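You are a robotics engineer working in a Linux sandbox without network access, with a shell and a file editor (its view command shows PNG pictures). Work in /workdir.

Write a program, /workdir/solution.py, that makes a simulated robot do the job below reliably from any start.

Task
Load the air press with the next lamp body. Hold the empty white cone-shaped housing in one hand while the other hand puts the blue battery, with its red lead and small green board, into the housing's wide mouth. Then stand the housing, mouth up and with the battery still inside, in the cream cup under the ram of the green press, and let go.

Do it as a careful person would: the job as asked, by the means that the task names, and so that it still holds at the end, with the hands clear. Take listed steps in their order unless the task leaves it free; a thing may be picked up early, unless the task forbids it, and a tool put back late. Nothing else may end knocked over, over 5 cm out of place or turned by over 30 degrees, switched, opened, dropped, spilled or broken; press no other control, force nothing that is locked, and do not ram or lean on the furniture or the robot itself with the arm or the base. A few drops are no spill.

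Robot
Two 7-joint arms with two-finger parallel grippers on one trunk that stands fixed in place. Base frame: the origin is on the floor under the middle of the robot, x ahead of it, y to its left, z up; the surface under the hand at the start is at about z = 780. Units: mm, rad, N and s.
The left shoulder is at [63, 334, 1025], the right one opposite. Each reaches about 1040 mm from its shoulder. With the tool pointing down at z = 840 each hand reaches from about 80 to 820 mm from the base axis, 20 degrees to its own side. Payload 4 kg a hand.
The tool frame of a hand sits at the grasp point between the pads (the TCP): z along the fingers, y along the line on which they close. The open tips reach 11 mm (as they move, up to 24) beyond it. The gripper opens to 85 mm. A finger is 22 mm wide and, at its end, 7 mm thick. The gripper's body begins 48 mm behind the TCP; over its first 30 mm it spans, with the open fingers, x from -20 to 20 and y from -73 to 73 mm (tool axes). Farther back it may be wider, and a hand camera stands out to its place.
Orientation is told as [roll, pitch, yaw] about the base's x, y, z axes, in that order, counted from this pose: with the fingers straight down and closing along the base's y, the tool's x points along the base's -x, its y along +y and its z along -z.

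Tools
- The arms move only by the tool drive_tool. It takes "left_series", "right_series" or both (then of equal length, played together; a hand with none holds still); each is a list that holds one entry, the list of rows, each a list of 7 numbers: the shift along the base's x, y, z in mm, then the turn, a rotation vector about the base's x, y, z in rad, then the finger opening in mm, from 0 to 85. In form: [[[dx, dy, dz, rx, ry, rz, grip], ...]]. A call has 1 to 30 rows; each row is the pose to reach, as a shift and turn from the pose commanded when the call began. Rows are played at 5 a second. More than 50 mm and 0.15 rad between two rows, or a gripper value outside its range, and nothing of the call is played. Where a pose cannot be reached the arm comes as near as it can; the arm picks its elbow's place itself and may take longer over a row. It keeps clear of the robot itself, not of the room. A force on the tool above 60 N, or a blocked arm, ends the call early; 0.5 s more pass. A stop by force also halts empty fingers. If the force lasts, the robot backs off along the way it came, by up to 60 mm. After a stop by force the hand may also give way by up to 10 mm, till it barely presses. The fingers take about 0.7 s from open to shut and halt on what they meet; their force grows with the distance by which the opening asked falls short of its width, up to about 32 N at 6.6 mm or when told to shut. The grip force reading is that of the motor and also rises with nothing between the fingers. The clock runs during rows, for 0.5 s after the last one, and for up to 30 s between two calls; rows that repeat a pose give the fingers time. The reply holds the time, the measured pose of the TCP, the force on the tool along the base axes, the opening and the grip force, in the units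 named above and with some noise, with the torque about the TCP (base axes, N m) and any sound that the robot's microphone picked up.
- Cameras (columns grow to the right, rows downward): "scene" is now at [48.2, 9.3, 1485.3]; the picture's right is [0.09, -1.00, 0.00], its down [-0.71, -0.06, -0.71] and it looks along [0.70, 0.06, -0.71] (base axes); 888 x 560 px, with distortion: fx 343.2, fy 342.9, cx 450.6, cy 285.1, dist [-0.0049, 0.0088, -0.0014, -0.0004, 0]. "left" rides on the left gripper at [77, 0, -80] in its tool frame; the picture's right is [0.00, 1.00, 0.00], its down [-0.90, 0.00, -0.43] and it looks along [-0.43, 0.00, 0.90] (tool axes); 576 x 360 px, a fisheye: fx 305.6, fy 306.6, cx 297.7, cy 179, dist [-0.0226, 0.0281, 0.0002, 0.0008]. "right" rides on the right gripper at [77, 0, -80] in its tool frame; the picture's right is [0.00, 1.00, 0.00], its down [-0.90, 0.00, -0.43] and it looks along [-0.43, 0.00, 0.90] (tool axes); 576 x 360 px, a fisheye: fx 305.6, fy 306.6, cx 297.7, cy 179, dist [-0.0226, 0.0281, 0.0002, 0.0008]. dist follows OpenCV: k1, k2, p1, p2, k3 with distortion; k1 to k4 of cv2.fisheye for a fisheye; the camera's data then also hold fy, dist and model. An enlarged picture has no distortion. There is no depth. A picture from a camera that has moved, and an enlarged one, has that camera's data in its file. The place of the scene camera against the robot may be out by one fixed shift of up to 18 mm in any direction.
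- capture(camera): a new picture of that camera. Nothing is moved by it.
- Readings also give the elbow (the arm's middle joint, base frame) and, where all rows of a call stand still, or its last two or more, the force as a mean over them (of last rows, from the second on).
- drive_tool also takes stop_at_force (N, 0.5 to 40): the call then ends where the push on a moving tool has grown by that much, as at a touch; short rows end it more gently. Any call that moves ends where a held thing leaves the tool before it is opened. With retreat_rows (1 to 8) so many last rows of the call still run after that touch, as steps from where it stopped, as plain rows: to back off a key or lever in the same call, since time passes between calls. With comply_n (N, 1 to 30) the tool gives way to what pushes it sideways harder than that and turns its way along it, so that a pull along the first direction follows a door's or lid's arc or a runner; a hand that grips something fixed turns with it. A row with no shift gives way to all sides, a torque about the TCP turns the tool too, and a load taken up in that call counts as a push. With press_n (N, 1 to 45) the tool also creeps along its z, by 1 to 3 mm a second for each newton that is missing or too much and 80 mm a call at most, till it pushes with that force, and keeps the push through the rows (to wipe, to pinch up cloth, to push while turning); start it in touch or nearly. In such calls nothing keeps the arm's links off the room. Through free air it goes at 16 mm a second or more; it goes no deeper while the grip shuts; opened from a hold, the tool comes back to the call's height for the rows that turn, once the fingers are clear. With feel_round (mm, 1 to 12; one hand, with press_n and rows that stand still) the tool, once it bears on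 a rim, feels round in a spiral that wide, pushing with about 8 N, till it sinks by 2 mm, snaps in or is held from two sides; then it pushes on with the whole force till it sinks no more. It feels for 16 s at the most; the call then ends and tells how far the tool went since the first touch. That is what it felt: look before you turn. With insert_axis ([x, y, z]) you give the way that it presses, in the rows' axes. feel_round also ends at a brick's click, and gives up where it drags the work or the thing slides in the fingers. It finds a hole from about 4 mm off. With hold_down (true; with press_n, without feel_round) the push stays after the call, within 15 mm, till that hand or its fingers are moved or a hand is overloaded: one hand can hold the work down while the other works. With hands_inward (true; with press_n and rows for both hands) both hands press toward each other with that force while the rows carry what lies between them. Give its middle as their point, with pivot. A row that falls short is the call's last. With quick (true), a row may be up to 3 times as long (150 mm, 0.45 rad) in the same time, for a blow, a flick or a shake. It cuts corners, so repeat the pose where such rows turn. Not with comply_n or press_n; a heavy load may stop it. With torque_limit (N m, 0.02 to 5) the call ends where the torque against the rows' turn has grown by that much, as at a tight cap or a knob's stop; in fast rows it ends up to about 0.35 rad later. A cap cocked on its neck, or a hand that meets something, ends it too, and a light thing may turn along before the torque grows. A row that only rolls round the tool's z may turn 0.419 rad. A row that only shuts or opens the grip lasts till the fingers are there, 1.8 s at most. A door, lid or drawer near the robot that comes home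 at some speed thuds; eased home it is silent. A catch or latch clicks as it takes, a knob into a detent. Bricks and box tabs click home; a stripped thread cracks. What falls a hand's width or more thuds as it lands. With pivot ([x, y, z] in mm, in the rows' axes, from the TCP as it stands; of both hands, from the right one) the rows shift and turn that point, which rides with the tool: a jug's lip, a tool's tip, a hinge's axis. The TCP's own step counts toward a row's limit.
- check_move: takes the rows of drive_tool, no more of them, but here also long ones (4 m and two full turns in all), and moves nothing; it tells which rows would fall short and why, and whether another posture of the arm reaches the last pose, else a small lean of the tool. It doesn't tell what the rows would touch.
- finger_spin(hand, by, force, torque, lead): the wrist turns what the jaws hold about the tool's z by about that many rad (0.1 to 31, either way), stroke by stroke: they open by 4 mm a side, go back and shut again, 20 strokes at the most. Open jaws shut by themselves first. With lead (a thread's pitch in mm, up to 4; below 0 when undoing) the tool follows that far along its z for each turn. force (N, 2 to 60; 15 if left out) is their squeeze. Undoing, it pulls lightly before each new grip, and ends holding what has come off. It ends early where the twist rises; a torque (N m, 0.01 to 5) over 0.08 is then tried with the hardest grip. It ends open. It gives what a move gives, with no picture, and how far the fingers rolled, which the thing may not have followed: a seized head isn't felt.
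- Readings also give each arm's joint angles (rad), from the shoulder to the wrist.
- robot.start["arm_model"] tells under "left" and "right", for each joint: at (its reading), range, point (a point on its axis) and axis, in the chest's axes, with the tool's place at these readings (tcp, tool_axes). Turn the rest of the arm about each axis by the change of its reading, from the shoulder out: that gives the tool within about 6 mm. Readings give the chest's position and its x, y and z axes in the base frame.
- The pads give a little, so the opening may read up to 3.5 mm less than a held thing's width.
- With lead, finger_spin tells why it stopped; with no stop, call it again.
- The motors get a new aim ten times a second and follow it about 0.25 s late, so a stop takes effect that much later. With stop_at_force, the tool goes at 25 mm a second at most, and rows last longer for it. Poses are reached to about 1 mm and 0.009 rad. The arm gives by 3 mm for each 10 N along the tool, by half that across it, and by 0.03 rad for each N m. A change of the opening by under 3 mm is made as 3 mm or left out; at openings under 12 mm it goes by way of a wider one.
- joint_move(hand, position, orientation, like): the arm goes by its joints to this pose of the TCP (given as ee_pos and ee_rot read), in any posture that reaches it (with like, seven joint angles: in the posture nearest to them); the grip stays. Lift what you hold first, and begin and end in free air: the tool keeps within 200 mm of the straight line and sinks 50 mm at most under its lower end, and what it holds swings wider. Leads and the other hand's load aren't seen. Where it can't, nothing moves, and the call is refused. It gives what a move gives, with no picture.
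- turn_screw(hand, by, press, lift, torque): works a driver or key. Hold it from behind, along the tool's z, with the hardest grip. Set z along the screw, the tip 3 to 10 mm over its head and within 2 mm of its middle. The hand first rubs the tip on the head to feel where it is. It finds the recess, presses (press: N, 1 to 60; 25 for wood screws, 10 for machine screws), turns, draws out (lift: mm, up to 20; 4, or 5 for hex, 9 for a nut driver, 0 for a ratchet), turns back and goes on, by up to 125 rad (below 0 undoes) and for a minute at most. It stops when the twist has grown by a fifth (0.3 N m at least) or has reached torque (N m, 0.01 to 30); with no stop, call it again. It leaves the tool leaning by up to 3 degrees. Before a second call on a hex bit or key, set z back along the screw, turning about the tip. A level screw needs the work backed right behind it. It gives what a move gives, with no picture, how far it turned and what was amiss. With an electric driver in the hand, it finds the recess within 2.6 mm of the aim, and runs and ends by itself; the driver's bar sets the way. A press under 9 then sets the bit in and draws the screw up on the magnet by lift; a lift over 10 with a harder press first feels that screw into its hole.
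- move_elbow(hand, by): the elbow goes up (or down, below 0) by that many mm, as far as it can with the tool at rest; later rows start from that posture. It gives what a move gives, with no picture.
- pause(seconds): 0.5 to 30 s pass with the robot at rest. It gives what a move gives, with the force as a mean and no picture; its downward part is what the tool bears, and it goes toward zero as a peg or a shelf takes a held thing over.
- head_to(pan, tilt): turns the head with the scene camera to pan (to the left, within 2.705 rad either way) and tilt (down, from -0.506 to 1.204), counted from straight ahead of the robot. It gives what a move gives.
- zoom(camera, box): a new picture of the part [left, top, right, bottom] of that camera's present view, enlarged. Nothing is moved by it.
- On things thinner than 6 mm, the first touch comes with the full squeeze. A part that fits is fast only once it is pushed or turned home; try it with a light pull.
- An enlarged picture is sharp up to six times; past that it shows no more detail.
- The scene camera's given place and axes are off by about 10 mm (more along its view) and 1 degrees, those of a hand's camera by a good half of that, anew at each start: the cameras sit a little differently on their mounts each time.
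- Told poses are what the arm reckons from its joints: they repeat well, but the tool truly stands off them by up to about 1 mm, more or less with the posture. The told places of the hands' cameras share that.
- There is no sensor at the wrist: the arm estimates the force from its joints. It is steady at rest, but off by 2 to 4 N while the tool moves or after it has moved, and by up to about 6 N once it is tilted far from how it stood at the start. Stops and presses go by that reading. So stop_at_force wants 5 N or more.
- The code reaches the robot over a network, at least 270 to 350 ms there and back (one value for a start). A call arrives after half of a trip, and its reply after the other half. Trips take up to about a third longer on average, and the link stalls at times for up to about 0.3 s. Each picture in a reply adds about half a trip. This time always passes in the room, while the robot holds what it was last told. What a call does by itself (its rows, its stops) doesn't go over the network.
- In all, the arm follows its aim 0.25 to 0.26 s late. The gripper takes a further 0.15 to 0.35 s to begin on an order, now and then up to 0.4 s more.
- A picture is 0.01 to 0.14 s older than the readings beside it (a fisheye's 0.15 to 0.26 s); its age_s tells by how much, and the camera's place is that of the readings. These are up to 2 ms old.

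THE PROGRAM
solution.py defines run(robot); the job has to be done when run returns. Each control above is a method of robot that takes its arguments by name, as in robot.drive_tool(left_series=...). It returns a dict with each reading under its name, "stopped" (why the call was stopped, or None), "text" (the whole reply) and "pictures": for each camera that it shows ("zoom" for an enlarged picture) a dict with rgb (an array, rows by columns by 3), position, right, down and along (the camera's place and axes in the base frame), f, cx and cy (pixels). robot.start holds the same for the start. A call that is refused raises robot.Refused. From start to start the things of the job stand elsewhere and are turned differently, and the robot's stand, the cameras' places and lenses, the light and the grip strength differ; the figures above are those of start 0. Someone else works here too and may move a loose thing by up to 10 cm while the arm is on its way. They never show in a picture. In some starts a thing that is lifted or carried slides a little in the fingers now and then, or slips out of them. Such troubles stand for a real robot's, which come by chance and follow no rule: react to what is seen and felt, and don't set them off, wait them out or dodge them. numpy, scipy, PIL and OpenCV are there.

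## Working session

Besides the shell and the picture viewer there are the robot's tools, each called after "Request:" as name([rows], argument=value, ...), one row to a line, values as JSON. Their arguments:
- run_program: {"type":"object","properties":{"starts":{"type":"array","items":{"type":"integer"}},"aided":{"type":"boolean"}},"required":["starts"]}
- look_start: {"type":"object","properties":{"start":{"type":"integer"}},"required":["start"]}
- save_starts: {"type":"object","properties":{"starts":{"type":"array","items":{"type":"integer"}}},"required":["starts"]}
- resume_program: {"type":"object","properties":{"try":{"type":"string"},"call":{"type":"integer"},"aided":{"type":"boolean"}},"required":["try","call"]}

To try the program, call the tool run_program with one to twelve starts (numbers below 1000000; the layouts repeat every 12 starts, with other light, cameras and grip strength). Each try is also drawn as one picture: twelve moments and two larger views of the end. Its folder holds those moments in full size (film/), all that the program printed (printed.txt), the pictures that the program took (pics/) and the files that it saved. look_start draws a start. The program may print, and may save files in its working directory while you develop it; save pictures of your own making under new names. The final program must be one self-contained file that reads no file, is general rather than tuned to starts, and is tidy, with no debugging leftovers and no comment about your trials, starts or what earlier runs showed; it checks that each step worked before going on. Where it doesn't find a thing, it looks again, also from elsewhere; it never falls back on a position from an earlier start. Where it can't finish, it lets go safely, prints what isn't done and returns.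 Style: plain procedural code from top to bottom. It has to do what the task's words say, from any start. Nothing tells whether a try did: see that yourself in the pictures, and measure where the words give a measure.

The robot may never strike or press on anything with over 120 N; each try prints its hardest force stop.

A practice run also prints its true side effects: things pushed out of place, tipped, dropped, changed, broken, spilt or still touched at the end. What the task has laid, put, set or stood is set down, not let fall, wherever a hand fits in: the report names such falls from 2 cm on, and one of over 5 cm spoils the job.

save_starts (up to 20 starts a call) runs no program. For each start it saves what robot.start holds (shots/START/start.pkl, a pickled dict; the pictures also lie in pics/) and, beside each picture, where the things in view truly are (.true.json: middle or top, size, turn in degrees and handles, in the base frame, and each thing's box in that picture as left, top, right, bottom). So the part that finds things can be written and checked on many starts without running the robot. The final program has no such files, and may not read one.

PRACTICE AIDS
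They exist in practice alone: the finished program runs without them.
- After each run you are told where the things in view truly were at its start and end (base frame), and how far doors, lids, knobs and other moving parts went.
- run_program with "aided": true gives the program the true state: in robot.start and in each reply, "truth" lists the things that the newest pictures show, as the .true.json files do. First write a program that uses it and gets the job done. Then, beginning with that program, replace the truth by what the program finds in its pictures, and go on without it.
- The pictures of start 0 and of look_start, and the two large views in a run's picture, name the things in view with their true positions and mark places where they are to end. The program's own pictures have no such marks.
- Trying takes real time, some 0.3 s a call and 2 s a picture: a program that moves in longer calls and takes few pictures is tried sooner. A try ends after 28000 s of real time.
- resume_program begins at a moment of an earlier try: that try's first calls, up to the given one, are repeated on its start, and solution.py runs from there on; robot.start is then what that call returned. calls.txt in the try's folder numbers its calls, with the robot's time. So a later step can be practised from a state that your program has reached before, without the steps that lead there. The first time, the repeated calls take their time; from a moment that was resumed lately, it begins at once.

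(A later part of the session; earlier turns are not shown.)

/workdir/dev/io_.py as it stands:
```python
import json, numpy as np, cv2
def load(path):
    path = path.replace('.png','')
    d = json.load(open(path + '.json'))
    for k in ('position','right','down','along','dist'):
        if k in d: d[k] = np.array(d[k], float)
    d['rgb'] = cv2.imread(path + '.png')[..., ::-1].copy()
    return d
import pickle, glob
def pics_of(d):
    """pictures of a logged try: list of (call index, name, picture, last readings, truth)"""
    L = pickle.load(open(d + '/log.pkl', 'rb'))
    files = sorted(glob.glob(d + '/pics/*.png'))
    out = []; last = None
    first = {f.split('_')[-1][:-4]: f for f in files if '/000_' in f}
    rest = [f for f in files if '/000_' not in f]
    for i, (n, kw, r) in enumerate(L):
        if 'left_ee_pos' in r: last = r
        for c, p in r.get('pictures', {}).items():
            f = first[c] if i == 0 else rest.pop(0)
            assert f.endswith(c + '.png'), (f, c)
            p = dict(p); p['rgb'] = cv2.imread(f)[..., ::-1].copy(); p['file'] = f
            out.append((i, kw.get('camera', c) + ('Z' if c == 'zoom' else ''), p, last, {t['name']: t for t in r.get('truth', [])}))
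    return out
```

Request:
run_program(starts=[20,23,24,25,26,27,28,29,30,31], aided=true)

```text
start 20: the program ran to its end; ended at 82 s after 42 calls; force stops 0; side effects: none; picture: runs/009_start20/film.png
truly, at the start (base frame, mm): fitted housing middle [580.0, 0.0, 816.0], turned -90.0 degrees; battery middle [750.0, 200.0, 812.0], turned -90.0 degrees; press nest top [826.0, -246.0, 871.0], turned -78.0 degrees
truly, at the end (base frame, mm): fitted housing middle [581.0, -2.0, 816.0], turned -56.0 degrees; battery middle [750.0, 200.0, 812.0], turned -90.0 degrees; press nest top [826.0, -246.0, 871.0], turned -78.0 degrees; thin nylon block middle [755.0, -228.0, 840.0], turned -78.0 degrees; green press button middle [746.0, -141.0, 857.0], slid to -0.0 (shut 0.0, open 5.0); press ram middle [826.0, -246.0, 1079.0], slid to 0.0 (shut 0.0, open 105.0); battery lead middle [752.0, 208.0, 848.0], turned to 0.3 degrees (shut 0.0, open 110.0); battery lead middle [756.0, 207.0, 852.0], turned to -0.0 degrees (shut 0.0, open 110.0); battery lead middle [756.0, 198.0, 853.0], turned to 0.2 degrees (shut 0.0, open 110.0); battery lead middle [752.0, 189.0, 852.0], turned to 0.0 degrees (shut 0.0, open 110.0); driver board middle [750.0, 188.0, 834.0], turned to 0.0 degrees (shut 0.0, open 170.0); air hose middle [883.0, -216.0, 913.0]
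truly, parts that move: driver board turns from 0 (shut) to 170 (open) degrees: 0 at the start, 0 to 0 on the way, 0 at the end; green press button slides from 0 (shut) to 5 (open) mm: -0 at the start, -0 to -0 on the way, -0 at the end; press ram slides from 0 (shut) to 105 (open) mm: 0 at the start, 0 to 0 on the way, 0 at the end; battery lead turns from 0 (shut) to 110 (open) degrees: 0.3 at the start, 0.3 to 0.3 on the way, 0.3 at the end; battery lead turns from 0 (shut) to 110 (open) degrees: 0.2 at the start, 0.2 to 0.2 on the way, 0.2 at the end; red air valve lever turns from 0 (shut) to 90 (open) degrees: 0 at the start, 0 to 0 on the way, 0 at the end; battery lead turns from 0 (shut) to 110 (open) degrees: -0 at the start, -0 to -0 on the way, -0 at the end; battery lead turns from 0 (shut) to 110 (open) degrees: 0 at the start, 0 to 0 on the way, 0 at the end
Not done: the loaded housing does not stand in the press, as the battery is out of reach.

start 23: the program ran to its end; ended at 145 s after 87 calls; force stops 0; side effects: none; picture: runs/009_start23/film.png
truly, at the start (base frame, mm): fitted housing middle [480.0, -150.0, 816.0], turned -90.0 degrees; battery middle [650.0, 50.0, 812.0], turned -90.0 degrees; press nest top [726.0, -396.0, 871.0], turned -78.0 degrees; press ram middle [726.0, -396.0, 1079.0], slid to 0.0 (shut 0.0, open 105.0); green press button middle [646.0, -291.0, 857.0], slid to -0.0 (shut 0.0, open 5.0); driver board middle [650.0, 38.0, 834.0], turned to 0.0 degrees (shut 0.0, open 170.0); thin nylon block middle [655.0, -378.0, 840.0], turned -78.0 degrees
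truly, at the end (base frame, mm): fitted housing middle [726.0, -396.0, 907.0], turned -145.0 degrees; battery middle [721.0, -397.0, 910.0], turned -172.0 degrees; press nest top [726.0, -396.0, 871.0], turned -78.0 degrees; battery lead middle [705.0, -403.0, 946.0], turned to -0.1 degrees (shut 0.0, open 110.0); battery lead middle [714.0, -405.0, 949.0], turned to 0.8 degrees (shut 0.0, open 110.0); driver board middle [707.0, -400.0, 928.0], turned to -0.3 degrees (shut 0.0, open 170.0); battery lead middle [723.0, -404.0, 949.0], turned to -0.4 degrees (shut 0.0, open 110.0); battery lead middle [725.0, -400.0, 946.0], turned to 0.7 degrees (shut 0.0, open 110.0); thin nylon block middle [655.0, -378.0, 840.0], turned -78.0 degrees; press ram middle [726.0, -396.0, 1079.0], slid to 0.0 (shut 0.0, open 105.0); green press button middle [646.0, -291.0, 857.0], slid to -0.0 (shut 0.0, open 5.0); air hose middle [783.0, -366.0, 913.0]; thick nylon block middle [783.0, -366.0, 848.0], turned -78.0 degrees; red air valve lever middle [855.0, -630.0, 885.0], turned to 0.0 degrees (shut 0.0, open 90.0)
truly, parts that move: press ram slides from 0 (shut) to 105 (open) mm: 0 at the start, 0 to 0 on the way, 0 at the end; green press button slides from 0 (shut) to 5 (open) mm: -0 at the start, -0 to -0 on the way, -0 at the end; driver board turns from 0 (shut) to 170 (open) degrees: 0 at the start, -0.3 to 0.4 on the way, -0.3 at the end; battery lead turns from 0 (shut) to 110 (open) degrees: 0.3 at the start, 0.3 to 0.3 on the way, 0.3 at the end; battery lead turns from 0 (shut) to 110 (open) degrees: -0 at the start, -0 to -0 on the way, -0 at the end; battery lead turns from 0 (shut) to 110 (open) degrees: 0.2 at the start, 0.2 to 0.2 on the way, 0.2 at the end; red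 air valve lever turns from 0 (shut) to 90 (open) degrees: 0 at the start, 0 to 0 on the way, 0 at the end; battery lead turns from 0 (shut) to 110 (open) degrees: 0 at the start, 0 to 0 on the way, 0 at the end
The housing stands in the cup of the press with the battery inside.

start 24: the program ran to its end; ended at 302 s after 170 calls; force stops 0; side effects: none; picture: runs/009_start24/film.png
truly, at the start (base frame, mm): fitted housing middle [530.0, -50.0, 816.0], turned -90.0 degrees; battery middle [700.0, 150.0, 812.0], turned -90.0 degrees; press nest top [776.0, -296.0, 871.0], turned -78.0 degrees; press ram middle [776.0, -296.0, 1079.0], slid to 0.0 (shut 0.0, open 105.0); driver board middle [700.0, 138.0, 834.0], turned to 0.0 degrees (shut 0.0, open 170.0); green press button middle [696.0, -191.0, 857.0], slid to -0.0 (shut 0.0, open 5.0); thin nylon block middle [705.0, -278.0, 840.0], turned -78.0 degrees
truly, at the end (base frame, mm): fitted housing middle [530.0, -51.0, 816.0], turned -71.0 degrees; battery middle [531.0, -43.0, 817.0], turned -103.0 degrees; press nest top [776.0, -296.0, 871.0], turned -78.0 degrees; thin nylon block middle [705.0, -278.0, 840.0], turned -78.0 degrees; green press button middle [696.0, -191.0, 857.0], slid to -0.0 (shut 0.0, open 5.0); battery lead middle [533.0, -43.0, 856.0], turned to -2.9 degrees (shut 0.0, open 110.0); driver board middle [530.0, -49.0, 839.0], turned to 2.2 degrees (shut 0.0, open 170.0); battery lead middle [538.0, -35.0, 856.0], turned to 2.0 degrees (shut 0.0, open 110.0); press ram middle [776.0, -296.0, 1079.0], slid to 0.0 (shut 0.0, open 105.0); battery lead middle [540.0, -27.0, 852.0], turned to -1.9 degrees (shut 0.0, open 110.0); battery lead middle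 [537.0, -25.0, 848.0], turned to 3.2 degrees (shut 0.0, open 110.0); air hose middle [833.0, -266.0, 913.0]; thick nylon block middle [833.0, -266.0, 848.0], turned -78.0 degrees
truly, parts that move: press ram slides from 0 (shut) to 105 (open) mm: 0 at the start, 0 to 0 on the way, 0 at the end; driver board turns from 0 (shut) to 170 (open) degrees: 0 at the start, 0 to 2.2 on the way, 2.2 at the end; green press button slides from 0 (shut) to 5 (open) mm: -0 at the start, -0 to -0 on the way, -0 at the end; battery lead turns from 0 (shut) to 110 (open) degrees: 0.3 at the start, 0.3 to 0.3 on the way, 0.3 at the end; battery lead turns from 0 (shut) to 110 (open) degrees: -0 at the start, -0.1 to -0 on the way, -0.1 at the end; battery lead turns from 0 (shut) to 110 (open) degrees: 0.2 at the start, 0.2 to 0.2 on the way, 0.2 at the end; red air valve lever turns from 0 (shut) to 90 (open) degrees: 0 at the start, 0 to 0 on the way, 0 at the end; battery lead turns from 0 (shut) to 110 (open) degrees: 0 at the start, 0 to 0 on the way, 0 at the end
Not done: the loaded housing does not stand in the press, as the housing or the battery kept leaving the hand.

start 25: the program ran to its end; ended at 131 s after 82 calls; force stops 0; side effects: none; picture: runs/009_start25/film.png
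truly, at the start (base frame, mm): fitted housing middle [480.0, -50.0, 816.0], turned -90.0 degrees; battery middle [650.0, 150.0, 812.0], turned -90.0 degrees; press nest top [726.0, -296.0, 871.0], turned -78.0 degrees; press ram middle [726.0, -296.0, 1079.0], slid to 0.0 (shut 0.0, open 105.0); green press button middle [646.0, -191.0, 857.0], slid to -0.0 (shut 0.0, open 5.0); thin nylon block middle [655.0, -278.0, 840.0], turned -78.0 degrees; air hose middle [783.0, -266.0, 913.0]; thick nylon block middle [783.0, -266.0, 848.0], turned -78.0 degrees; driver board middle [650.0, 138.0, 834.0], turned to 0.0 degrees (shut 0.0, open 170.0)
truly, at the end (base frame, mm): fitted housing middle [726.0, -296.0, 907.0], turned -138.0 degrees; battery middle [722.0, -298.0, 909.0], turned -154.0 degrees; press nest top [726.0, -296.0, 871.0], turned -78.0 degrees; battery lead middle [707.0, -308.0, 946.0], turned to -0.4 degrees (shut 0.0, open 110.0); driver board middle [708.0, -305.0, 928.0], turned to -0.4 degrees (shut 0.0, open 170.0); battery lead middle [716.0, -307.0, 949.0], turned to 0.7 degrees (shut 0.0, open 110.0); battery lead middle [724.0, -303.0, 949.0], turned to -0.9 degrees (shut 0.0, open 110.0); battery lead middle [725.0, -299.0, 945.0], turned to 0.8 degrees (shut 0.0, open 110.0); thin nylon block middle [655.0, -278.0, 840.0], turned -78.0 degrees; press ram middle [726.0, -296.0, 1079.0], slid to 0.0 (shut 0.0, open 105.0); green press button middle [646.0, -191.0, 857.0], slid to -0.0 (shut 0.0, open 5.0); air hose middle [783.0, -266.0, 913.0]; thick nylon block middle [783.0, -266.0, 848.0], turned -78.0 degrees; red air valve lever middle [855.0, -530.0, 885.0], turned to 0.0 degrees (shut 0.0, open 90.0)
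truly, parts that move: press ram slides from 0 (shut) to 105 (open) mm: 0 at the start, 0 to 0 on the way, 0 at the end; green press button slides from 0 (shut) to 5 (open) mm: -0 at the start, -0 to -0 on the way, -0 at the end; driver board turns from 0 (shut) to 170 (open) degrees: 0 at the start, -0.4 to 0.4 on the way, -0.4 at the end; battery lead turns from 0 (shut) to 110 (open) degrees: 0.3 at the start, 0.3 to 0.3 on the way, 0.3 at the end; battery lead turns from 0 (shut) to 110 (open) degrees: -0 at the start, -0 to -0 on the way, -0 at the end; battery lead turns from 0 (shut) to 110 (open) degrees: 0.2 at the start, 0.2 to 0.2 on the way, 0.2 at the end; red air valve lever turns from 0 (shut) to 90 (open) degrees: 0 at the start, 0 to 0 on the way, 0 at the end; battery lead turns from 0 (shut) to 110 (open) degrees: 0 at the start, 0 to 0 on the way, 0 at the end
The housing stands in the cup of the press with the battery inside.

start 26: the program ran to its end; ended at 226 s after 103 calls; force stops 0; side effects: none; picture: runs/009_start26/film.png
truly, at the start (base frame, mm): fitted housing middle [580.0, -100.0, 816.0], turned -90.0 degrees; battery middle [750.0, 100.0, 812.0], turned -90.0 degrees; press nest top [826.0, -346.0, 871.0], turned -78.0 degrees; green press button middle [746.0, -241.0, 857.0], slid to -0.0 (shut 0.0, open 5.0); driver board middle [750.0, 88.0, 834.0], turned to 0.0 degrees (shut 0.0, open 170.0); press ram middle [826.0, -346.0, 1079.0], slid to 0.0 (shut 0.0, open 105.0); thin nylon block middle [755.0, -328.0, 840.0], turned -78.0 degrees
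truly, at the end (base frame, mm): fitted housing middle [579.0, -100.0, 816.0], turned -58.0 degrees; battery middle [750.0, 100.0, 812.0], turned -90.0 degrees; press nest top [826.0, -346.0, 871.0], turned -78.0 degrees; battery lead middle [756.0, 107.0, 852.0], turned to -0.0 degrees (shut 0.0, open 110.0); battery lead middle [752.0, 108.0, 848.0], turned to 0.3 degrees (shut 0.0, open 110.0); battery lead middle [755.0, 98.0, 853.0], turned to 0.2 degrees (shut 0.0, open 110.0); battery lead middle [752.0, 89.0, 852.0], turned to 0.0 degrees (shut 0.0, open 110.0); driver board middle [750.0, 88.0, 834.0], turned to 0.0 degrees (shut 0.0, open 170.0); green press button middle [746.0, -241.0, 857.0], slid to -0.0 (shut 0.0, open 5.0); thin nylon block middle [755.0, -328.0, 840.0], turned -78.0 degrees; press ram middle [826.0, -346.0, 1079.0], slid to 0.0 (shut 0.0, open 105.0); LED plate middle [946.0, 432.0, 781.0], turned -38.0 degrees; air hose middle [883.0, -316.0, 913.0]; thick nylon block middle [883.0, -316.0, 848.0], turned -78.0 degrees
truly, parts that move: green press button slides from 0 (shut) to 5 (open) mm: -0 at the start, -0 to -0 on the way, -0 at the end; driver board turns from 0 (shut) to 170 (open) degrees: 0 at the start, 0 to 0 on the way, 0 at the end; press ram slides from 0 (shut) to 105 (open) mm: 0 at the start, 0 to 0 on the way, 0 at the end; battery lead turns from 0 (shut) to 110 (open) degrees: 0.3 at the start, 0.3 to 0.3 on the way, 0.3 at the end; battery lead turns from 0 (shut) to 110 (open) degrees: 0.2 at the start, 0.2 to 0.2 on the way, 0.2 at the end; red air valve lever turns from 0 (shut) to 90 (open) degrees: 0 at the start, 0 to 0 on the way, 0 at the end; battery lead turns from 0 (shut) to 110 (open) degrees: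 -0 at the start, -0 to -0 on the way, -0 at the end; battery lead turns from 0 (shut) to 110 (open) degrees: 0.3 at the start, 0.3 to 0.3 on the way, 0.3 at the end
Not done: the loaded housing does not stand in the press, as the battery could not be picked up.

start 27: the program ran to its end; ended at 81 s after 40 calls; force stops 0; side effects: none; picture: runs/009_start27/film.png
truly, at the start (base frame, mm): fitted housing middle [480.0, -50.0, 816.0], turned -90.0 degrees; battery middle [650.0, 150.0, 812.0], turned -90.0 degrees; press nest top [726.0, -296.0, 871.0], turned -78.0 degrees; press ram middle [726.0, -296.0, 1079.0], slid to 0.0 (shut 0.0, open 105.0); driver board middle [650.0, 138.0, 834.0], turned to 0.0 degrees (shut 0.0, open 170.0); green press button middle [646.0, -191.0, 857.0], slid to -0.0 (shut 0.0, open 5.0); thin nylon block middle [655.0, -278.0, 840.0], turned -78.0 degrees; air hose middle [783.0, -266.0, 913.0]
truly, at the end (base frame, mm): fitted housing middle [480.0, -51.0, 816.0], turned -76.0 degrees; battery middle [650.0, 150.0, 812.0], turned -90.0 degrees; press nest top [726.0, -296.0, 871.0], turned -78.0 degrees; thin nylon block middle [655.0, -278.0, 840.0], turned -78.0 degrees; green press button middle [646.0, -191.0, 857.0], slid to -0.0 (shut 0.0, open 5.0); press ram middle [726.0, -296.0, 1079.0], slid to 0.0 (shut 0.0, open 105.0); battery lead middle [652.0, 158.0, 848.0], turned to 0.3 degrees (shut 0.0, open 110.0); battery lead middle [655.0, 157.0, 852.0], turned to -0.0 degrees (shut 0.0, open 110.0); battery lead middle [655.0, 148.0, 853.0], turned to 0.2 degrees (shut 0.0, open 110.0); battery lead middle [652.0, 139.0, 852.0], turned to 0.0 degrees (shut 0.0, open 110.0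); air hose middle [783.0, -266.0, 913.0]; driver board middle [650.0, 138.0, 834.0], turned to 0.0 degrees (shut 0.0, open 170.0); thick nylon block middle [783.0, -266.0, 848.0], turned -78.0 degrees
truly, parts that move: press ram slides from 0 (shut) to 105 (open) mm: 0 at the start, 0 to 0 on the way, 0 at the end; driver board turns from 0 (shut) to 170 (open) degrees: 0 at the start, 0 to 0 on the way, 0 at the end; green press button slides from 0 (shut) to 5 (open) mm: -0 at the start, -0 to -0 on the way, -0 at the end; battery lead turns from 0 (shut) to 110 (open) degrees: 0.3 at the start, 0.3 to 0.3 on the way, 0.3 at the end; battery lead turns from 0 (shut) to 110 (open) degrees: 0.2 at the start, 0.2 to 0.2 on the way, 0.2 at the end; red air valve lever turns from 0 (shut) to 90 (open) degrees: 0 at the start, 0 to 0 on the way, 0 at the end; battery lead turns from 0 (shut) to 110 (open) degrees: -0 at the start, -0 to -0 on the way, -0 at the end; battery lead turns from 0 (shut) to 110 (open) degrees: 0 at the start, 0 to 0 on the way, 0 at the end
Not done: the loaded housing does not stand in the press, as the battery is out of reach.

start 28: the program ran to its end; ended at 172 s after 107 calls; force stops 0; side effects: none; picture: runs/009_start28/film.png
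truly, at the start (base frame, mm): fitted housing middle [530.0, -100.0, 816.0], turned -90.0 degrees; battery middle [700.0, 100.0, 812.0], turned -90.0 degrees; press nest top [776.0, -346.0, 871.0], turned -78.0 degrees; driver board middle [700.0, 88.0, 834.0], turned to 0.0 degrees (shut 0.0, open 170.0); press ram middle [776.0, -346.0, 1079.0], slid to 0.0 (shut 0.0, open 105.0); green press button middle [696.0, -241.0, 857.0], slid to -0.0 (shut 0.0, open 5.0); thin nylon block middle [705.0, -328.0, 840.0], turned -78.0 degrees
truly, at the end (base frame, mm): fitted housing middle [775.0, -346.0, 907.0], turned -115.0 degrees; battery middle [782.0, -341.0, 908.0], turned -144.0 degrees; press nest top [776.0, -346.0, 871.0], turned -78.0 degrees; driver board middle [778.0, -344.0, 931.0], turned to 1.0 degrees (shut 0.0, open 170.0); battery lead middle [784.0, -342.0, 948.0], turned to -1.0 degrees (shut 0.0, open 110.0); battery lead middle [793.0, -339.0, 947.0], turned to 1.1 degrees (shut 0.0, open 110.0); press ram middle [776.0, -346.0, 1079.0], slid to 0.0 (shut 0.0, open 105.0); battery lead middle [800.0, -334.0, 943.0], turned to -0.9 degrees (shut 0.0, open 110.0); battery lead middle [798.0, -331.0, 939.0], turned to 1.8 degrees (shut 0.0, open 110.0); thin nylon block middle [705.0, -328.0, 840.0], turned -78.0 degrees; green press button middle [696.0, -241.0, 857.0], slid to -0.0 (shut 0.0, open 5.0); air hose middle [833.0, -316.0, 913.0]; thick nylon block middle [833.0, -316.0, 848.0], turned -78.0 degrees; red air valve lever middle [905.0, -580.0, 885.0], turned to 0.0 degrees (shut 0.0, open 90.0)
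truly, parts that move: driver board turns from 0 (shut) to 170 (open) degrees: 0 at the start, 0 to 1 on the way, 1 at the end; press ram slides from 0 (shut) to 105 (open) mm: 0 at the start, 0 to 0 on the way, 0 at the end; green press button slides from 0 (shut) to 5 (open) mm: -0 at the start, -0 to -0 on the way, -0 at the end; battery lead turns from 0 (shut) to 110 (open) degrees: 0.3 at the start, 0.3 to 0.3 on the way, 0.3 at the end; battery lead turns from 0 (shut) to 110 (open) degrees: -0 at the start, -0 to -0 on the way, -0 at the end; battery lead turns from 0 (shut) to 110 (open) degrees: 0.2 at the start, 0.2 to 0.2 on the way, 0.2 at the end; red air valve lever turns from 0 (shut) to 90 (open) degrees: 0 at the start, 0 to 0 on the way, 0 at the end; battery lead turns from 0 (shut) to 110 (open) degrees: 0 at the start, 0 to 0 on the way, 0 at the end
The housing stands in the cup of the press with the battery inside.

start 29: the program ran to its end; ended at 79 s after 40 calls; force stops 0; side effects: none; picture: runs/009_start29/film.png
truly, at the start (base frame, mm): fitted housing middle [480.0, -50.0, 816.0], turned -90.0 degrees; battery middle [650.0, 150.0, 812.0], turned -90.0 degrees; press nest top [726.0, -296.0, 871.0], turned -78.0 degrees; press ram middle [726.0, -296.0, 1079.0], slid to 0.0 (shut 0.0, open 105.0); green press button middle [646.0, -191.0, 857.0], slid to -0.0 (shut 0.0, open 5.0); driver board middle [650.0, 138.0, 834.0], turned to 0.0 degrees (shut 0.0, open 170.0); thin nylon block middle [655.0, -278.0, 840.0], turned -78.0 degrees; air hose middle [783.0, -266.0, 913.0]
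truly, at the end (base frame, mm): fitted housing middle [480.0, -49.0, 816.0], turned -75.0 degrees; battery middle [650.0, 150.0, 812.0], turned -90.0 degrees; press nest top [726.0, -296.0, 871.0], turned -78.0 degrees; thin nylon block middle [655.0, -278.0, 840.0], turned -78.0 degrees; green press button middle [646.0, -191.0, 857.0], slid to -0.0 (shut 0.0, open 5.0); press ram middle [726.0, -296.0, 1079.0], slid to 0.0 (shut 0.0, open 105.0); battery lead middle [652.0, 158.0, 848.0], turned to 0.3 degrees (shut 0.0, open 110.0); battery lead middle [656.0, 157.0, 852.0], turned to -0.0 degrees (shut 0.0, open 110.0); battery lead middle [656.0, 148.0, 853.0], turned to 0.2 degrees (shut 0.0, open 110.0); battery lead middle [652.0, 139.0, 852.0], turned to 0.0 degrees (shut 0.0, open 110.0); air hose middle [783.0, -266.0, 913.0]; driver board middle [650.0, 138.0, 834.0], turned to 0.0 degrees (shut 0.0, open 170.0); thick nylon block middle [783.0, -266.0, 848.0], turned -78.0 degrees
truly, parts that move: press ram slides from 0 (shut) to 105 (open) mm: 0 at the start, 0 to 0 on the way, 0 at the end; green press button slides from 0 (shut) to 5 (open) mm: -0 at the start, -0 to -0 on the way, -0 at the end; driver board turns from 0 (shut) to 170 (open) degrees: 0 at the start, 0 to 0 on the way, 0 at the end; battery lead turns from 0 (shut) to 110 (open) degrees: 0.3 at the start, 0.3 to 0.3 on the way, 0.3 at the end; battery lead turns from 0 (shut) to 110 (open) degrees: 0.2 at the start, 0.2 to 0.2 on the way, 0.2 at the end; red air valve lever turns from 0 (shut) to 90 (open) degrees: 0 at the start, 0 to 0 on the way, 0 at the end; battery lead turns from 0 (shut) to 110 (open) degrees: 0 at the start, 0 to 0 on the way, 0 at the end; battery lead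 turns from 0 (shut) to 110 (open) degrees: -0 at the start, -0 to -0 on the way, -0 at the end
Not done: the loaded housing does not stand in the press, as the battery is out of reach.

start 30: the program ran to its end; ended at 147 s after 92 calls; force stops 0; side effects: none; picture: runs/009_start30/film.png
truly, at the start (base frame, mm): fitted housing middle [480.0, -50.0, 816.0], turned -90.0 degrees; battery middle [650.0, 150.0, 812.0], turned -90.0 degrees; press nest top [726.0, -296.0, 871.0], turned -78.0 degrees; press ram middle [726.0, -296.0, 1079.0], slid to 0.0 (shut 0.0, open 105.0); green press button middle [646.0, -191.0, 857.0], slid to -0.0 (shut 0.0, open 5.0); thin nylon block middle [655.0, -278.0, 840.0], turned -78.0 degrees; air hose middle [783.0, -266.0, 913.0]; driver board middle [650.0, 138.0, 834.0], turned to 0.0 degrees (shut 0.0, open 170.0); thick nylon block middle [783.0, -266.0, 848.0], turned -78.0 degrees
truly, at the end (base frame, mm): fitted housing middle [726.0, -296.0, 907.0], turned -139.0 degrees; battery middle [721.0, -297.0, 909.0], turned -151.0 degrees; press nest top [726.0, -296.0, 871.0], turned -78.0 degrees; battery lead middle [706.0, -305.0, 946.0], turned to 0.4 degrees (shut 0.0, open 110.0); driver board middle [708.0, -303.0, 928.0], turned to 1.0 degrees (shut 0.0, open 170.0); battery lead middle [716.0, -304.0, 949.0], turned to 1.1 degrees (shut 0.0, open 110.0); battery lead middle [724.0, -300.0, 949.0], turned to 0.5 degrees (shut 0.0, open 110.0); battery lead middle [724.0, -296.0, 945.0], turned to 0.8 degrees (shut 0.0, open 110.0); thin nylon block middle [655.0, -278.0, 840.0], turned -78.0 degrees; press ram middle [726.0, -296.0, 1079.0], slid to 0.0 (shut 0.0, open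 105.0); green press button middle [646.0, -191.0, 857.0], slid to -0.0 (shut 0.0, open 5.0); air hose middle [783.0, -266.0, 913.0]; thick nylon block middle [783.0, -266.0, 848.0], turned -78.0 degrees; red air valve lever middle [855.0, -530.0, 885.0], turned to 0.0 degrees (shut 0.0, open 90.0)
truly, parts that move: press ram slides from 0 (shut) to 105 (open) mm: 0 at the start, 0 to 0 on the way, 0 at the end; green press button slides from 0 (shut) to 5 (open) mm: -0 at the start, -0 to -0 on the way, -0 at the end; driver board turns from 0 (shut) to 170 (open) degrees: 0 at the start, -1.2 to 1 on the way, 1 at the end; battery lead turns from 0 (shut) to 110 (open) degrees: 0.3 at the start, 0.3 to 0.3 on the way, 0.3 at the end; battery lead turns from 0 (shut) to 110 (open) degrees: -0 at the start, -0 to 0.5 on the way, 0.5 at the end; battery lead turns from 0 (shut) to 110 (open) degrees: 0.2 at the start, 0.2 to 0.2 on the way, 0.2 at the end; red air valve lever turns from 0 (shut) to 90 (open) degrees: 0 at the start, 0 to 0 on the way, 0 at the end; battery lead turns from 0 (shut) to 110 (open) degrees: 0 at the start, 0 to 0 on the way, 0 at the end
The housing stands in the cup of the press with the battery inside.

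start 31: the program ran to its end; ended at 142 s after 82 calls; force stops 0; side effects: none; picture: runs/009_start31/film.png
truly, at the start (base frame, mm): fitted housing middle [530.0, -150.0, 816.0], turned -90.0 degrees; battery middle [700.0, 50.0, 812.0], turned -90.0 degrees; press nest top [776.0, -396.0, 871.0], turned -78.0 degrees; driver board middle [700.0, 38.0, 834.0], turned to 0.0 degrees (shut 0.0, open 170.0); press ram middle [776.0, -396.0, 1079.0], slid to 0.0 (shut 0.0, open 105.0)
truly, at the end (base frame, mm): fitted housing middle [776.0, -396.0, 907.0], turned -116.0 degrees; battery middle [771.0, -397.0, 909.0], turned -160.0 degrees; press nest top [776.0, -396.0, 871.0], turned -78.0 degrees; battery lead middle [755.0, -404.0, 946.0], turned to -0.0 degrees (shut 0.0, open 110.0); battery lead middle [764.0, -405.0, 949.0], turned to 0.9 degrees (shut 0.0, open 110.0); driver board middle [756.0, -402.0, 928.0], turned to 0.4 degrees (shut 0.0, open 170.0); battery lead middle [773.0, -402.0, 949.0], turned to -0.4 degrees (shut 0.0, open 110.0); battery lead middle [774.0, -398.0, 945.0], turned to 0.9 degrees (shut 0.0, open 110.0); thin nylon block middle [705.0, -378.0, 840.0], turned -78.0 degrees; press ram middle [776.0, -396.0, 1079.0], slid to 0.0 (shut 0.0, open 105.0); green press button middle [696.0, -291.0, 857.0], slid to -0.0 (shut 0.0, open 5.0); air hose middle [833.0, -366.0, 913.0]; thick nylon block middle [833.0, -366.0, 848.0], turned -78.0 degrees; red air valve lever middle [905.0, -630.0, 885.0], turned to 0.0 degrees (shut 0.0, open 90.0)
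truly, parts that move: driver board turns from 0 (shut) to 170 (open) degrees: 0 at the start, 0 to 0.5 on the way, 0.4 at the end; press ram slides from 0 (shut) to 105 (open) mm: 0 at the start, 0 to 0 on the way, 0 at the end; green press button slides from 0 (shut) to 5 (open) mm: -0 at the start, -0 to -0 on the way, -0 at the end; battery lead turns from 0 (shut) to 110 (open) degrees: 0.3 at the start, 0.3 to 0.3 on the way, 0.3 at the end; battery lead turns from 0 (shut) to 110 (open) degrees: -0 at the start, -0 to -0 on the way, -0 at the end; battery lead turns from 0 (shut) to 110 (open) degrees: 0.2 at the start, 0.2 to 0.2 on the way, 0.2 at the end; red air valve lever turns from 0 (shut) to 90 (open) degrees: 0 at the start, 0 to 0 on the way, 0 at the end; battery lead turns from 0 (shut) to 110 (open) degrees: 0 at the start, 0 to 0 on the way, 0 at the end
The housing stands in the cup of the press with the battery inside.
```

```bash
cd /workdir && for s in 20 27 29; do echo == $s; grep -A3 "battery)" runs/009_start$s/log.txt | cut -c1-200 | head -3;  grep -B3 "sight.*battery)" runs/009_start$s/log.txt | grep fit; done; echo == 26; grep -v "fit#" runs/009_start26/log.txt | cut -c1-220 | sed -n 28,56p
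```

```text
== 20
sight#34 (scene, battery) -> ([760.7 183.8 789.3], [0.958 0.286 0.000], [0.271 -0.910 0.313])
  #35 67s drive right [449.7, -0.4, 980.9] w62.4 g18.3 F[2.1, 2.1, -2.1] q-0.1 0.8 -0.3 2.2 1.5 -1.2 -0.2   | f[449.0, -1.0, 954.0] t1 b[750.0, 200.0, 812.0] t0
  #36 68s drive right [582.2, -0.3, 978.8] w62.4 g17.8 F[2.2, 2.0, -2.7] q-0.1 0.9 -0.2 1.7 1.6 -1.2 -0.6   | f[582.0, -1.0, 952.0] t1 b[750.0, 200.0, 812.0] t0
      fit#34 ([776.5 188.8 772.6], [-0.000 0.000 1.000], 0.74)
      fit#34 ([765.0 185.0 785.1], [0.954 0.284 -0.094], 0.86)
== 27
sight#34 (scene, battery) -> ([651.0 152.8 789.3], [0.960 0.281 -0.000], [0.276 -0.944 -0.179])
  #35 69s drive right [479.2, -50.1, 865.6] w62.9 g17.5 F[0.5, 2.7, 0.9] q-0.3 1.1 -0.3 2.0 1.6 -1.2 -0.0   | f[480.0, -49.0, 838.0] t1 b[650.0, 150.0, 812.0] t0
  #36 72s drive right [478.6, -51.2, 843.9] w62.9 g18.2 F[-0.3, 2.9, 3.5] q-0.2 1.1 -0.2 2.0 1.6 -1.2 0.0 STOP stopped in row 13 (right hand): the force on the tool changed by as much as was asked; th
      fit#34 ([672.2 159.0 766.7], [-0.000 0.000 1.000], 0.74)
      fit#34 ([717.2 172.1 785.4], [-0.960 -0.281 0.013], 0.85)
== 29
sight#34 (scene, battery) -> ([641.8 139.4 789.3], [0.965 0.263 -0.000], [0.260 -0.950 -0.172])
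  #35 67s drive right [480.3, -52.6, 863.2] w62.7 g18.9 F[-3.6, 1.4, 3.2] q-0.3 1.1 -0.3 2.0 1.6 -1.2 -0.0   | f[480.0, -51.0, 836.0] t0 b[650.0, 150.0, 812.0] t0
  #36 70s drive right [480.4, -50.2, 843.5] w62.7 g19.3 F[-1.0, 1.0, 7.2] q-0.3 1.1 -0.3 2.0 1.6 -1.2 -0.0   | f[480.0, -49.0, 816.0] t1 b[650.0, 150.0, 812.0] t0
      fit#34 ([663.4 145.3 767.0], [-0.000 0.000 1.000], 0.77)
      fit#34 ([713.4 158.8 779.9], [-0.965 -0.263 0.016], 0.88)
== 26
  #39 71s drive left [708.7, 181.0, 979.3] w85.0 g0.0 F[-0.4, -1.0, -0.1] q0.0 0.9 -0.2 0.7 -0.2 1.5 -1.6   | f[451.0, 1.0, 845.0] t1 b[750.0, 100.0, 812.0] t0
  #40 84s joint left [707.8, 98.4, 979.8] w85.0 g0.0 F[0.1, 0.3, 0.4] q0.4 0.7 -0.1 1.0 0.2 1.0 2.7   | f[451.0, 1.0, 845.0] t1 b[750.0, 100.0, 812.0] t0
  #41 86s drive left [707.8, 98.6, 963.2] w85.0 g0.1 F[0.9, -0.7, 0.4] q0.4 0.7 -0.0 1.1 0.2 1.0 2.7   | f[451.0, 1.0, 845.0] t1 b[750.0, 100.0, 812.0] t0
sight#43 (left, battery, [751.9 100.4 780.0]) -> ([749.3 101.6 780.0], [0.000 0.000 1.000], [-0.030 -1.000 0.000])
  #44 89s drive left [727.9, 100.0, 901.5] w85.0 g0.1 F[0.3, -0.3, 0.0] q0.4 0.8 -0.0 1.1 0.2 0.9 2.7   | f[451.0, 1.0, 846.0] t1 b[750.0, 100.0, 812.0] t0
sight#46 (left, battery, [749.3 101.6 780.0]) -> ([749.6 101.1 780.0], [0.000 0.000 1.000], [-0.079 -0.997 0.000])
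  #47 93s drive left [745.9, 98.4, 849.1] w48.3 g0.1 F[-0.5, -0.4, 0.5] q0.3 0.9 -0.1 1.1 0.2 0.8 2.7   | f[451.0, 1.0, 845.0] t1 b[750.0, 100.0, 812.0] t0
sight#49 (left, battery, [749.6 101.1 780.0]) -> ([749.7 100.5 780.0], [0.000 0.000 1.000], [0.070 -0.998 0.000])
  #50 96s drive left [727.0, 99.1, 902.1] w48.3 g0.1 F[0.1, -0.3, -1.2] q0.3 0.8 -0.1 1.1 0.2 0.9 2.7   | f[451.0, 1.0, 845.0] t1 b[750.0, 100.0, 812.0] t0
  #51 97s drive left [705.4, 101.8, 962.7] w48.3 g0.1 F[0.4, -0.3, -0.6] q0.4 0.7 -0.1 1.1 0.2 1.0 2.8   | f[451.0, 1.0, 845.0] t1 b[750.0, 100.0, 812.0] t0
approach#51 (battery, ([751.9 100.4 780.0], [0.000 0.000 1.000], [-0.030 -1.000 0.000])) -> (False, ([749.7 100.5 780.0], [0.000 0.000 1.000], [0.070 -0.998 0.000]))
  #52 99s drive left [705.5, 101.6, 963.0] w85.0 g0.1 F[0.6, -0.2, -0.5] q0.4 0.7 -0.1 1.1 0.2 1.0 2.8   | f[451.0, 1.0, 845.0] t1 b[750.0, 100.0, 812.0] t0
  #53 100s drive left [705.2, 101.8, 979.3] w85.0 g0.0 F[1.0, -1.0, -1.1] q0.3 0.7 -0.1 1.1 0.2 1.0 2.8   | f[451.0, 1.0, 845.0] t1 b[750.0, 100.0, 812.0] t0
  #54 114s joint left [717.6, 152.5, 979.8] w85.0 g0.0 F[-0.7, -1.3, -0.4] q0.2 0.9 0.2 0.6 -0.5 1.5 -1.7   | f[451.0, 1.0, 845.0] t1 b[750.0, 100.0, 812.0] t0
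  #55 115s drive left [723.1, 151.1, 963.7] w85.0 g0.1 F[-1.3, -0.8, -0.3] q0.2 1.0 0.2 0.6 -0.5 1.5 -1.7   | f[451.0, 1.0, 845.0] t1 b[750.0, 100.0, 812.0] t0
sight#57 (left, battery, [749.7 100.5 780.0]) -> ([751.6 99.9 780.0], [0.000 0.000 1.000], [-0.030 -1.000 0.000])
approach#57 (battery, ([749.7 100.5 780.0], [0.000 0.000 1.000], [0.070 -0.998 0.000])) -> (False, ([751.6 99.9 780.0], [0.000 0.000 1.000], [-0.030 -1.000 0.000]))
  #58 118s drive left [717.3, 153.0, 978.7] w85.0 g0.1 F[-1.0, -0.4, -1.3] q0.2 0.9 0.2 0.7 -0.5 1.5 -1.7   | f[451.0, 1.0, 845.0] t1 b[750.0, 100.0, 812.0] t0
  #59 131s joint left [707.4, 98.8, 980.2] w85.0 g0.1 F[-0.1, 0.0, -0.1] q0.4 0.7 -0.1 1.1 0.2 1.0 2.7   | f[451.0, 1.0, 845.0] t1 b[750.0, 100.0, 812.0] t0
  #60 132s drive left [707.0, 97.3, 962.7] w85.0 g0.1 F[1.0, 0.1, 0.4] q0.4 0.7 -0.1 1.1 0.2 1.0 2.7   | f[451.0, 1.0, 845.0] t1 b[750.0, 100.0, 812.0] t0
sight#62 (left, battery, [751.6 99.9 780.0]) -> ([749.9 101.5 780.0], [0.000 0.000 1.000], [-0.030 -1.000 0.000])
  #63 135s drive left [728.1, 99.2, 901.9] w85.0 g0.1 F[-0.9, 0.2, -0.2] q0.4 0.8 -0.1 1.1 0.2 0.9 2.7   | f[451.0, 1.0, 846.0] t1 b[750.0, 100.0, 812.0] t0
sight#65 (left, battery, [749.9 101.5 780.0]) -> ([749.7 100.9 780.0], [0.000 0.000 1.000], [-0.079 -0.997 0.000])
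  #66 140s drive left [747.4, 99.1, 849.3] w48.3 g0.0 F[-0.2, 1.5, 0.2] q0.3 0.9 -0.1 1.1 0.2 0.8 2.7   | f[451.0, 1.0, 845.0] t1 b[750.0, 100.0, 812.0] t0
sight#68 (left, battery, [749.7 100.9 780.0]) -> ([749.4 100.4 780.0], [0.000 0.000 1.000], [0.020 -1.000 0.000])
  #69 143s drive left [726.7, 99.0, 902.3] w48.3 g0.1 F[0.2, -1.5, 0.2] q0.3 0.8 -0.1 1.1 0.2 0.9 2.7   | f[451.0, 1.0, 845.0] t1 b[750.0, 100.0, 812.0] t0
  #70 144s drive left [705.7, 101.4, 962.2] w48.3 g0.1 F[0.2, -0.7, -1.0] q0.4 0.7 -0.1 1.1 0.2 1.0 2.8   | f[451.0, 1.0, 845.0] t1 b[750.0, 100.0, 812.0] t0
approach#70 (battery, ([751.6 99.9 780.0], [0.000 0.000 1.000], [-0.030 -1.000 0.000])) -> (False, ([749.4 100.4 780.0], [0.000 0.000 1.000], [0.020 -1.000 0.000]))
  #71 146s drive left [706.0, 101.3, 962.6] w85.0 g0.1 F[0.0, -0.6, -0.6] q0.4 0.7 -0.1 1.1 0.2 1.0 2.8   | f[451.0, 1.0, 845.0] t1 b[750.0, 100.0, 812.0] t0
```

```bash
cd /workdir && cut -c1-230 runs/009_start24/log.txt | sed -n '62,120p' | sed 's/ q-\?[0-9].* |/ |/'
```

```text
  #48 87s drive left [699.7, 151.3, 980.2] w18.5 g29.1 F[-1.8, -0.1, 0.6] | f[452.0, 0.0, 846.0] t0 b[700.0, 150.0, 943.0] t0
  #49 90s drive left [460.9, 92.8, 980.6] w18.5 g28.9 F[-1.8, 0.3, 1.5] | f[452.0, 0.0, 846.0] t0 b[461.0, 91.0, 944.0] t1
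  #50 91s drive left [461.9, 92.2, 966.5] w18.5 g29.2 F[-1.9, 0.5, 1.8] | f[452.0, 0.0, 846.0] t0 b[462.0, 90.0, 930.0] t0
      fit#52 ([450.0 0.2 882.4], [0.000 0.003 1.000], 1.00)
see_rim#52 ([450.1 -0.0 882.3], [0.001 0.005 1.000]) -> ([450.0 -0.0 810.4], [0.000 0.003 1.000], False)
  #53 94s drive right [450.5, -1.6, 872.9] w63.3 g18.5 F[-1.5, -3.2, 3.0] | f[452.0, 0.0, 846.0] t1 b[462.0, 90.0, 929.0] t0
  #54 95s drive left [449.7, 2.1, 965.9] w18.5 g28.7 F[-0.8, 0.1, 0.2] | f[452.0, 0.0, 846.0] t1 b[450.0, 0.0, 929.0] t0
      fit#58 ([448.9 0.9 899.1], [-0.011 -0.105 0.994], 0.74)
check_battery#58 () -> True
  #59 99s drive left [451.4, 7.8, 963.6] w18.5 g29.0 F[-3.1, -0.5, 0.7] | f[452.0, 0.0, 846.0] t0 b[451.0, 2.0, 927.0] t6
      fit#63 ([450.3 -0.0 896.6], [0.011 0.010 1.000], 0.77)
check_battery#63 () -> True
  #64 103s drive left [450.6, 7.6, 963.9] w18.5 g28.8 F[-2.0, -0.1, 0.7] | f[452.0, 0.0, 846.0] t1 b[451.0, 2.0, 928.0] t6
room_below#64 () -> 76.42
  #65 107s drive left [450.8, 7.6, 887.8] w18.5 g28.7 F[-1.1, 0.7, 2.5] | f[452.0, 0.0, 846.0] t1 b[451.0, 2.0, 852.0] t6
  #66 109s drive left [451.0, 8.4, 888.1] w22.6 g0.1 F[-1.7, 0.4, 2.8] | f[452.0, 0.0, 845.0] t1 b[453.0, 3.0, 850.0] t7
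  #67 111s drive left [450.3, 8.7, 966.6] w22.6 g0.0 F[-1.4, 0.0, -0.3] | f[452.0, 0.0, 845.0] t0 b[453.0, 9.0, 847.0] t16
  #68 114s drive left [468.7, 151.3, 985.4] w22.6 g0.0 F[-1.1, -0.6, 1.5] | f[452.0, 0.0, 845.0] t0 b[453.0, 9.0, 847.0] t16
      fit#70 ([450.2 0.3 882.1], [-0.001 -0.005 1.000], 1.00)
see_rim#70 ([450.0 0.2 881.9], [-0.001 -0.005 1.000]) -> ([450.3 0.6 810.1], [-0.001 -0.005 1.000], True)
load_battery#70 () -> True
  #71 117s drive left [449.4, 299.9, 1060.6] w22.6 g0.1 F[-0.9, -0.5, 0.3] | f[452.0, 0.0, 845.0] t0 b[453.0, 9.0, 847.0] t16
  #72 119s drive right [513.1, -102.5, 981.7] w63.3 g18.6 F[-2.3, -4.8, 1.8] | f[515.0, -101.0, 955.0] t1 b[516.0, -93.0, 957.0] t16
  #73 123s drive right [660.9, -336.3, 982.0] w63.3 g18.5 F[-0.8, -5.6, 3.4] | f[663.0, -337.0, 955.0] t1 b[671.0, -334.0, 956.0] t17
  #74 125s drive right [725.8, -310.9, 982.2] w63.3 g18.1 F[-3.0, -2.1, 2.5] | f[728.0, -311.0, 955.0] t0 b[736.0, -309.0, 956.0] t17
      fit#76 ([729.0 -311.1 991.5], [-0.003 0.001 1.000], 1.00)
see_rim#76 ([727.4 -309.9 991.8], [-0.000 0.001 1.000]) -> ([729.3 -311.2 919.5], [-0.003 0.001 1.000], True)
  #77 129s drive right [772.0, -294.9, 982.0] w63.3 g18.6 F[-0.1, -2.5, 0.9] | f[774.0, -296.0, 955.0] t0 b[782.0, -293.0, 956.0] t17
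  #78 131s drive right [771.3, -293.8, 953.1] w63.3 g18.2 F[-0.9, -5.3, 4.1] | f[773.0, -294.0, 926.0] t0 b[781.0, -291.0, 927.0] t17
      fit#80 ([773.9 -293.9 962.5], [-0.003 -0.004 1.000], 1.00)
see_rim#80 ([774.5 -294.1 962.4], [-0.003 -0.005 1.000]) -> ([774.1 -293.6 890.5], [-0.003 -0.004 1.000], True)
  #81 133s drive right [772.0, -293.5, 950.4] w63.3 g18.4 F[-1.7, -4.0, 2.8] | f[774.0, -294.0, 923.0] t1 b[782.0, -291.0, 924.0] t17
  #82 138s drive right [772.7, -293.7, 934.5] w63.3 g17.9 F[1.4, -4.0, 3.6] | f[775.0, -295.0, 908.0] t1 b[783.0, -292.0, 909.0] t16
lower_into_cup#82 ([774.9 -293.9 905.5]) -> True
  #83 139s drive right [772.6, -293.8, 933.7] w85.1 g0.0 F[-0.8, -4.6, 3.3] | f[775.0, -295.0, 907.0] t0 b[784.0, -293.0, 908.0] t17
  #84 142s drive right [706.4, -316.9, 947.7] w85.1 g0.1 F[1.9, -5.2, 4.0] | f[775.0, -295.0, 907.0] t0 b[784.0, -293.0, 908.0] t17
      fit#85 ([707.1 -324.4 952.9], [-0.000 0.000 1.000], 0.82)
      fit#86 ([775.7 -293.6 943.6], [0.007 -0.004 1.000], 1.00)
see_rim#86 ([774.9 -293.9 947.5]) -> ([775.2 -293.3 871.7], [0.007 -0.004 1.000], False)
  #87 147s drive right [776.0, -294.3, 935.0] w85.1 g0.1 F[-0.5, -4.1, 2.1] | f[775.0, -295.0, 907.0] t0 b[784.0, -293.0, 908.0] t17
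  #88 150s drive right [775.2, -294.4, 935.5] w63.3 g18.4 F[-1.0, -4.0, 2.7] | f[776.0, -295.0, 907.0] t0 b[784.0, -293.0, 908.0] t17
  #89 152s drive right [775.2, -294.9, 981.5] w63.3 g19.4 F[-0.9, -2.8, 1.6] | f[776.0, -296.0, 953.0] t0 b[784.0, -293.0, 954.0] t17
  #90 153s drive right [727.9, -312.0, 983.7] w63.3 g18.4 F[-1.3, -2.7, 2.8] | f[729.0, -313.0, 956.0] t0 b[737.0, -310.0, 957.0] t17
      fit#92 ([729.3 -311.7 991.7], [0.001 -0.006 1.000], 1.00)
see_rim#92 ([728.4 -311.2 991.9], [-0.002 -0.003 1.000]) -> ([729.3 -311.3 919.8], [0.001 -0.006 1.000], False)
  #93 157s drive right [660.8, -335.2, 981.6] w63.3 g18.6 F[-1.7, -2.8, 2.5] | f[661.0, -336.0, 954.0] t0 b[669.0, -334.0, 955.0] t17
stand_in_cup#93 ([774.9 -293.9 905.5]) -> False
  #94 160s drive right [449.1, -1.3, 979.2] w63.3 g18.9 F[-1.8, -3.1, 3.4] | f[451.0, -1.0, 951.0] t1 b[452.0, 7.0, 953.0] t16
  #95 162s drive right [450.3, -1.2, 874.7] w63.3 g17.9 F[-0.7, -3.7, 2.5] | f[451.0, -2.0, 847.0] t0 b[453.0, 7.0, 848.0] t17
      fit#97 ([449.5 -1.0 882.8], [0.007 -0.000 1.000], 1.00)
see_rim#97 ([450.7 0.3 882.7], [0.006 0.002 1.000]) -> ([449.0 -1.0 810.8], [0.007 -0.000 1.000], True)
  #98 166s drive right [513.7, -102.7, 983.8] w63.3 g19.1 F[-0.5, -2.2, 1.8] | f[515.0, -103.0, 956.0] t0 b[516.0, -95.0, 957.0] t17
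  #99 169s drive right [662.4, -335.8, 982.6] w63.3 g18.8 F[1.1, -2.2, 3.8] | f[663.0, -337.0, 955.0] t1 b[671.0, -334.0, 956.0] t17
  #100 171s drive right [727.8, -310.7, 983.6] w63.3 g18.9 F[0.3, -3.1, 3.8] | f[729.0, -312.0, 956.0] t1 b[737.0, -309.0, 957.0] t17
      fit#102 ([728.8 -311.4 992.0], [-0.004 0.003 1.000], 1.00)
see_rim#102 ([727.6 -309.9 991.7], [-0.005 -0.001 1.000]) -> ([729.1 -311.6 920.0], [-0.004 0.003 1.000], False)
  #103 174s drive right [662.5, -336.2, 983.6] w63.3 g18.8 F[-3.4, -3.9, 2.5] | f[663.0, -338.0, 956.0] t1 b[671.0, -335.0, 957.0] t17
stand_in_cup#103 ([774.9 -293.9 905.5]) -> False
  #104 177s drive right [448.9, -0.4, 979.8] w63.3 g19.0 F[-0.2, -5.8, 3.2] | f[450.0, -1.0, 952.0] t1 b[452.0, 8.0, 953.0] t17
```

```bash
cd /workdir && cat > dev/t9.py <<'E'
import sys,re; sys.path.insert(0,'dev')
import numpy as np, cv2
from io_ import pics_of
ims=[]
for run,calls in (('009_start24',(52,70,76,86,92)),('009_start25',None),('009_start28',None)):
    txt=open('runs/%s/log.txt'%run).read()
    cs=[int(c) for c in re.findall(r'see_rim#(\d+)',txt)]
    calls=calls or [cs[1],cs[2],cs[-3],cs[-2],cs[-1]]
    P={i:p for i,c,p,l,t in pics_of('runs/'+run) if c=='rightZ'}
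    ims.append(np.hstack([cv2.resize(P[c]['rgb'],(260,260),interpolation=cv2.INTER_AREA) for c in calls]))
cv2.imwrite('dev/o.png',np.vstack(ims)[...,::-1])
E
python dev/t9.py
```

```text
(no output)
```

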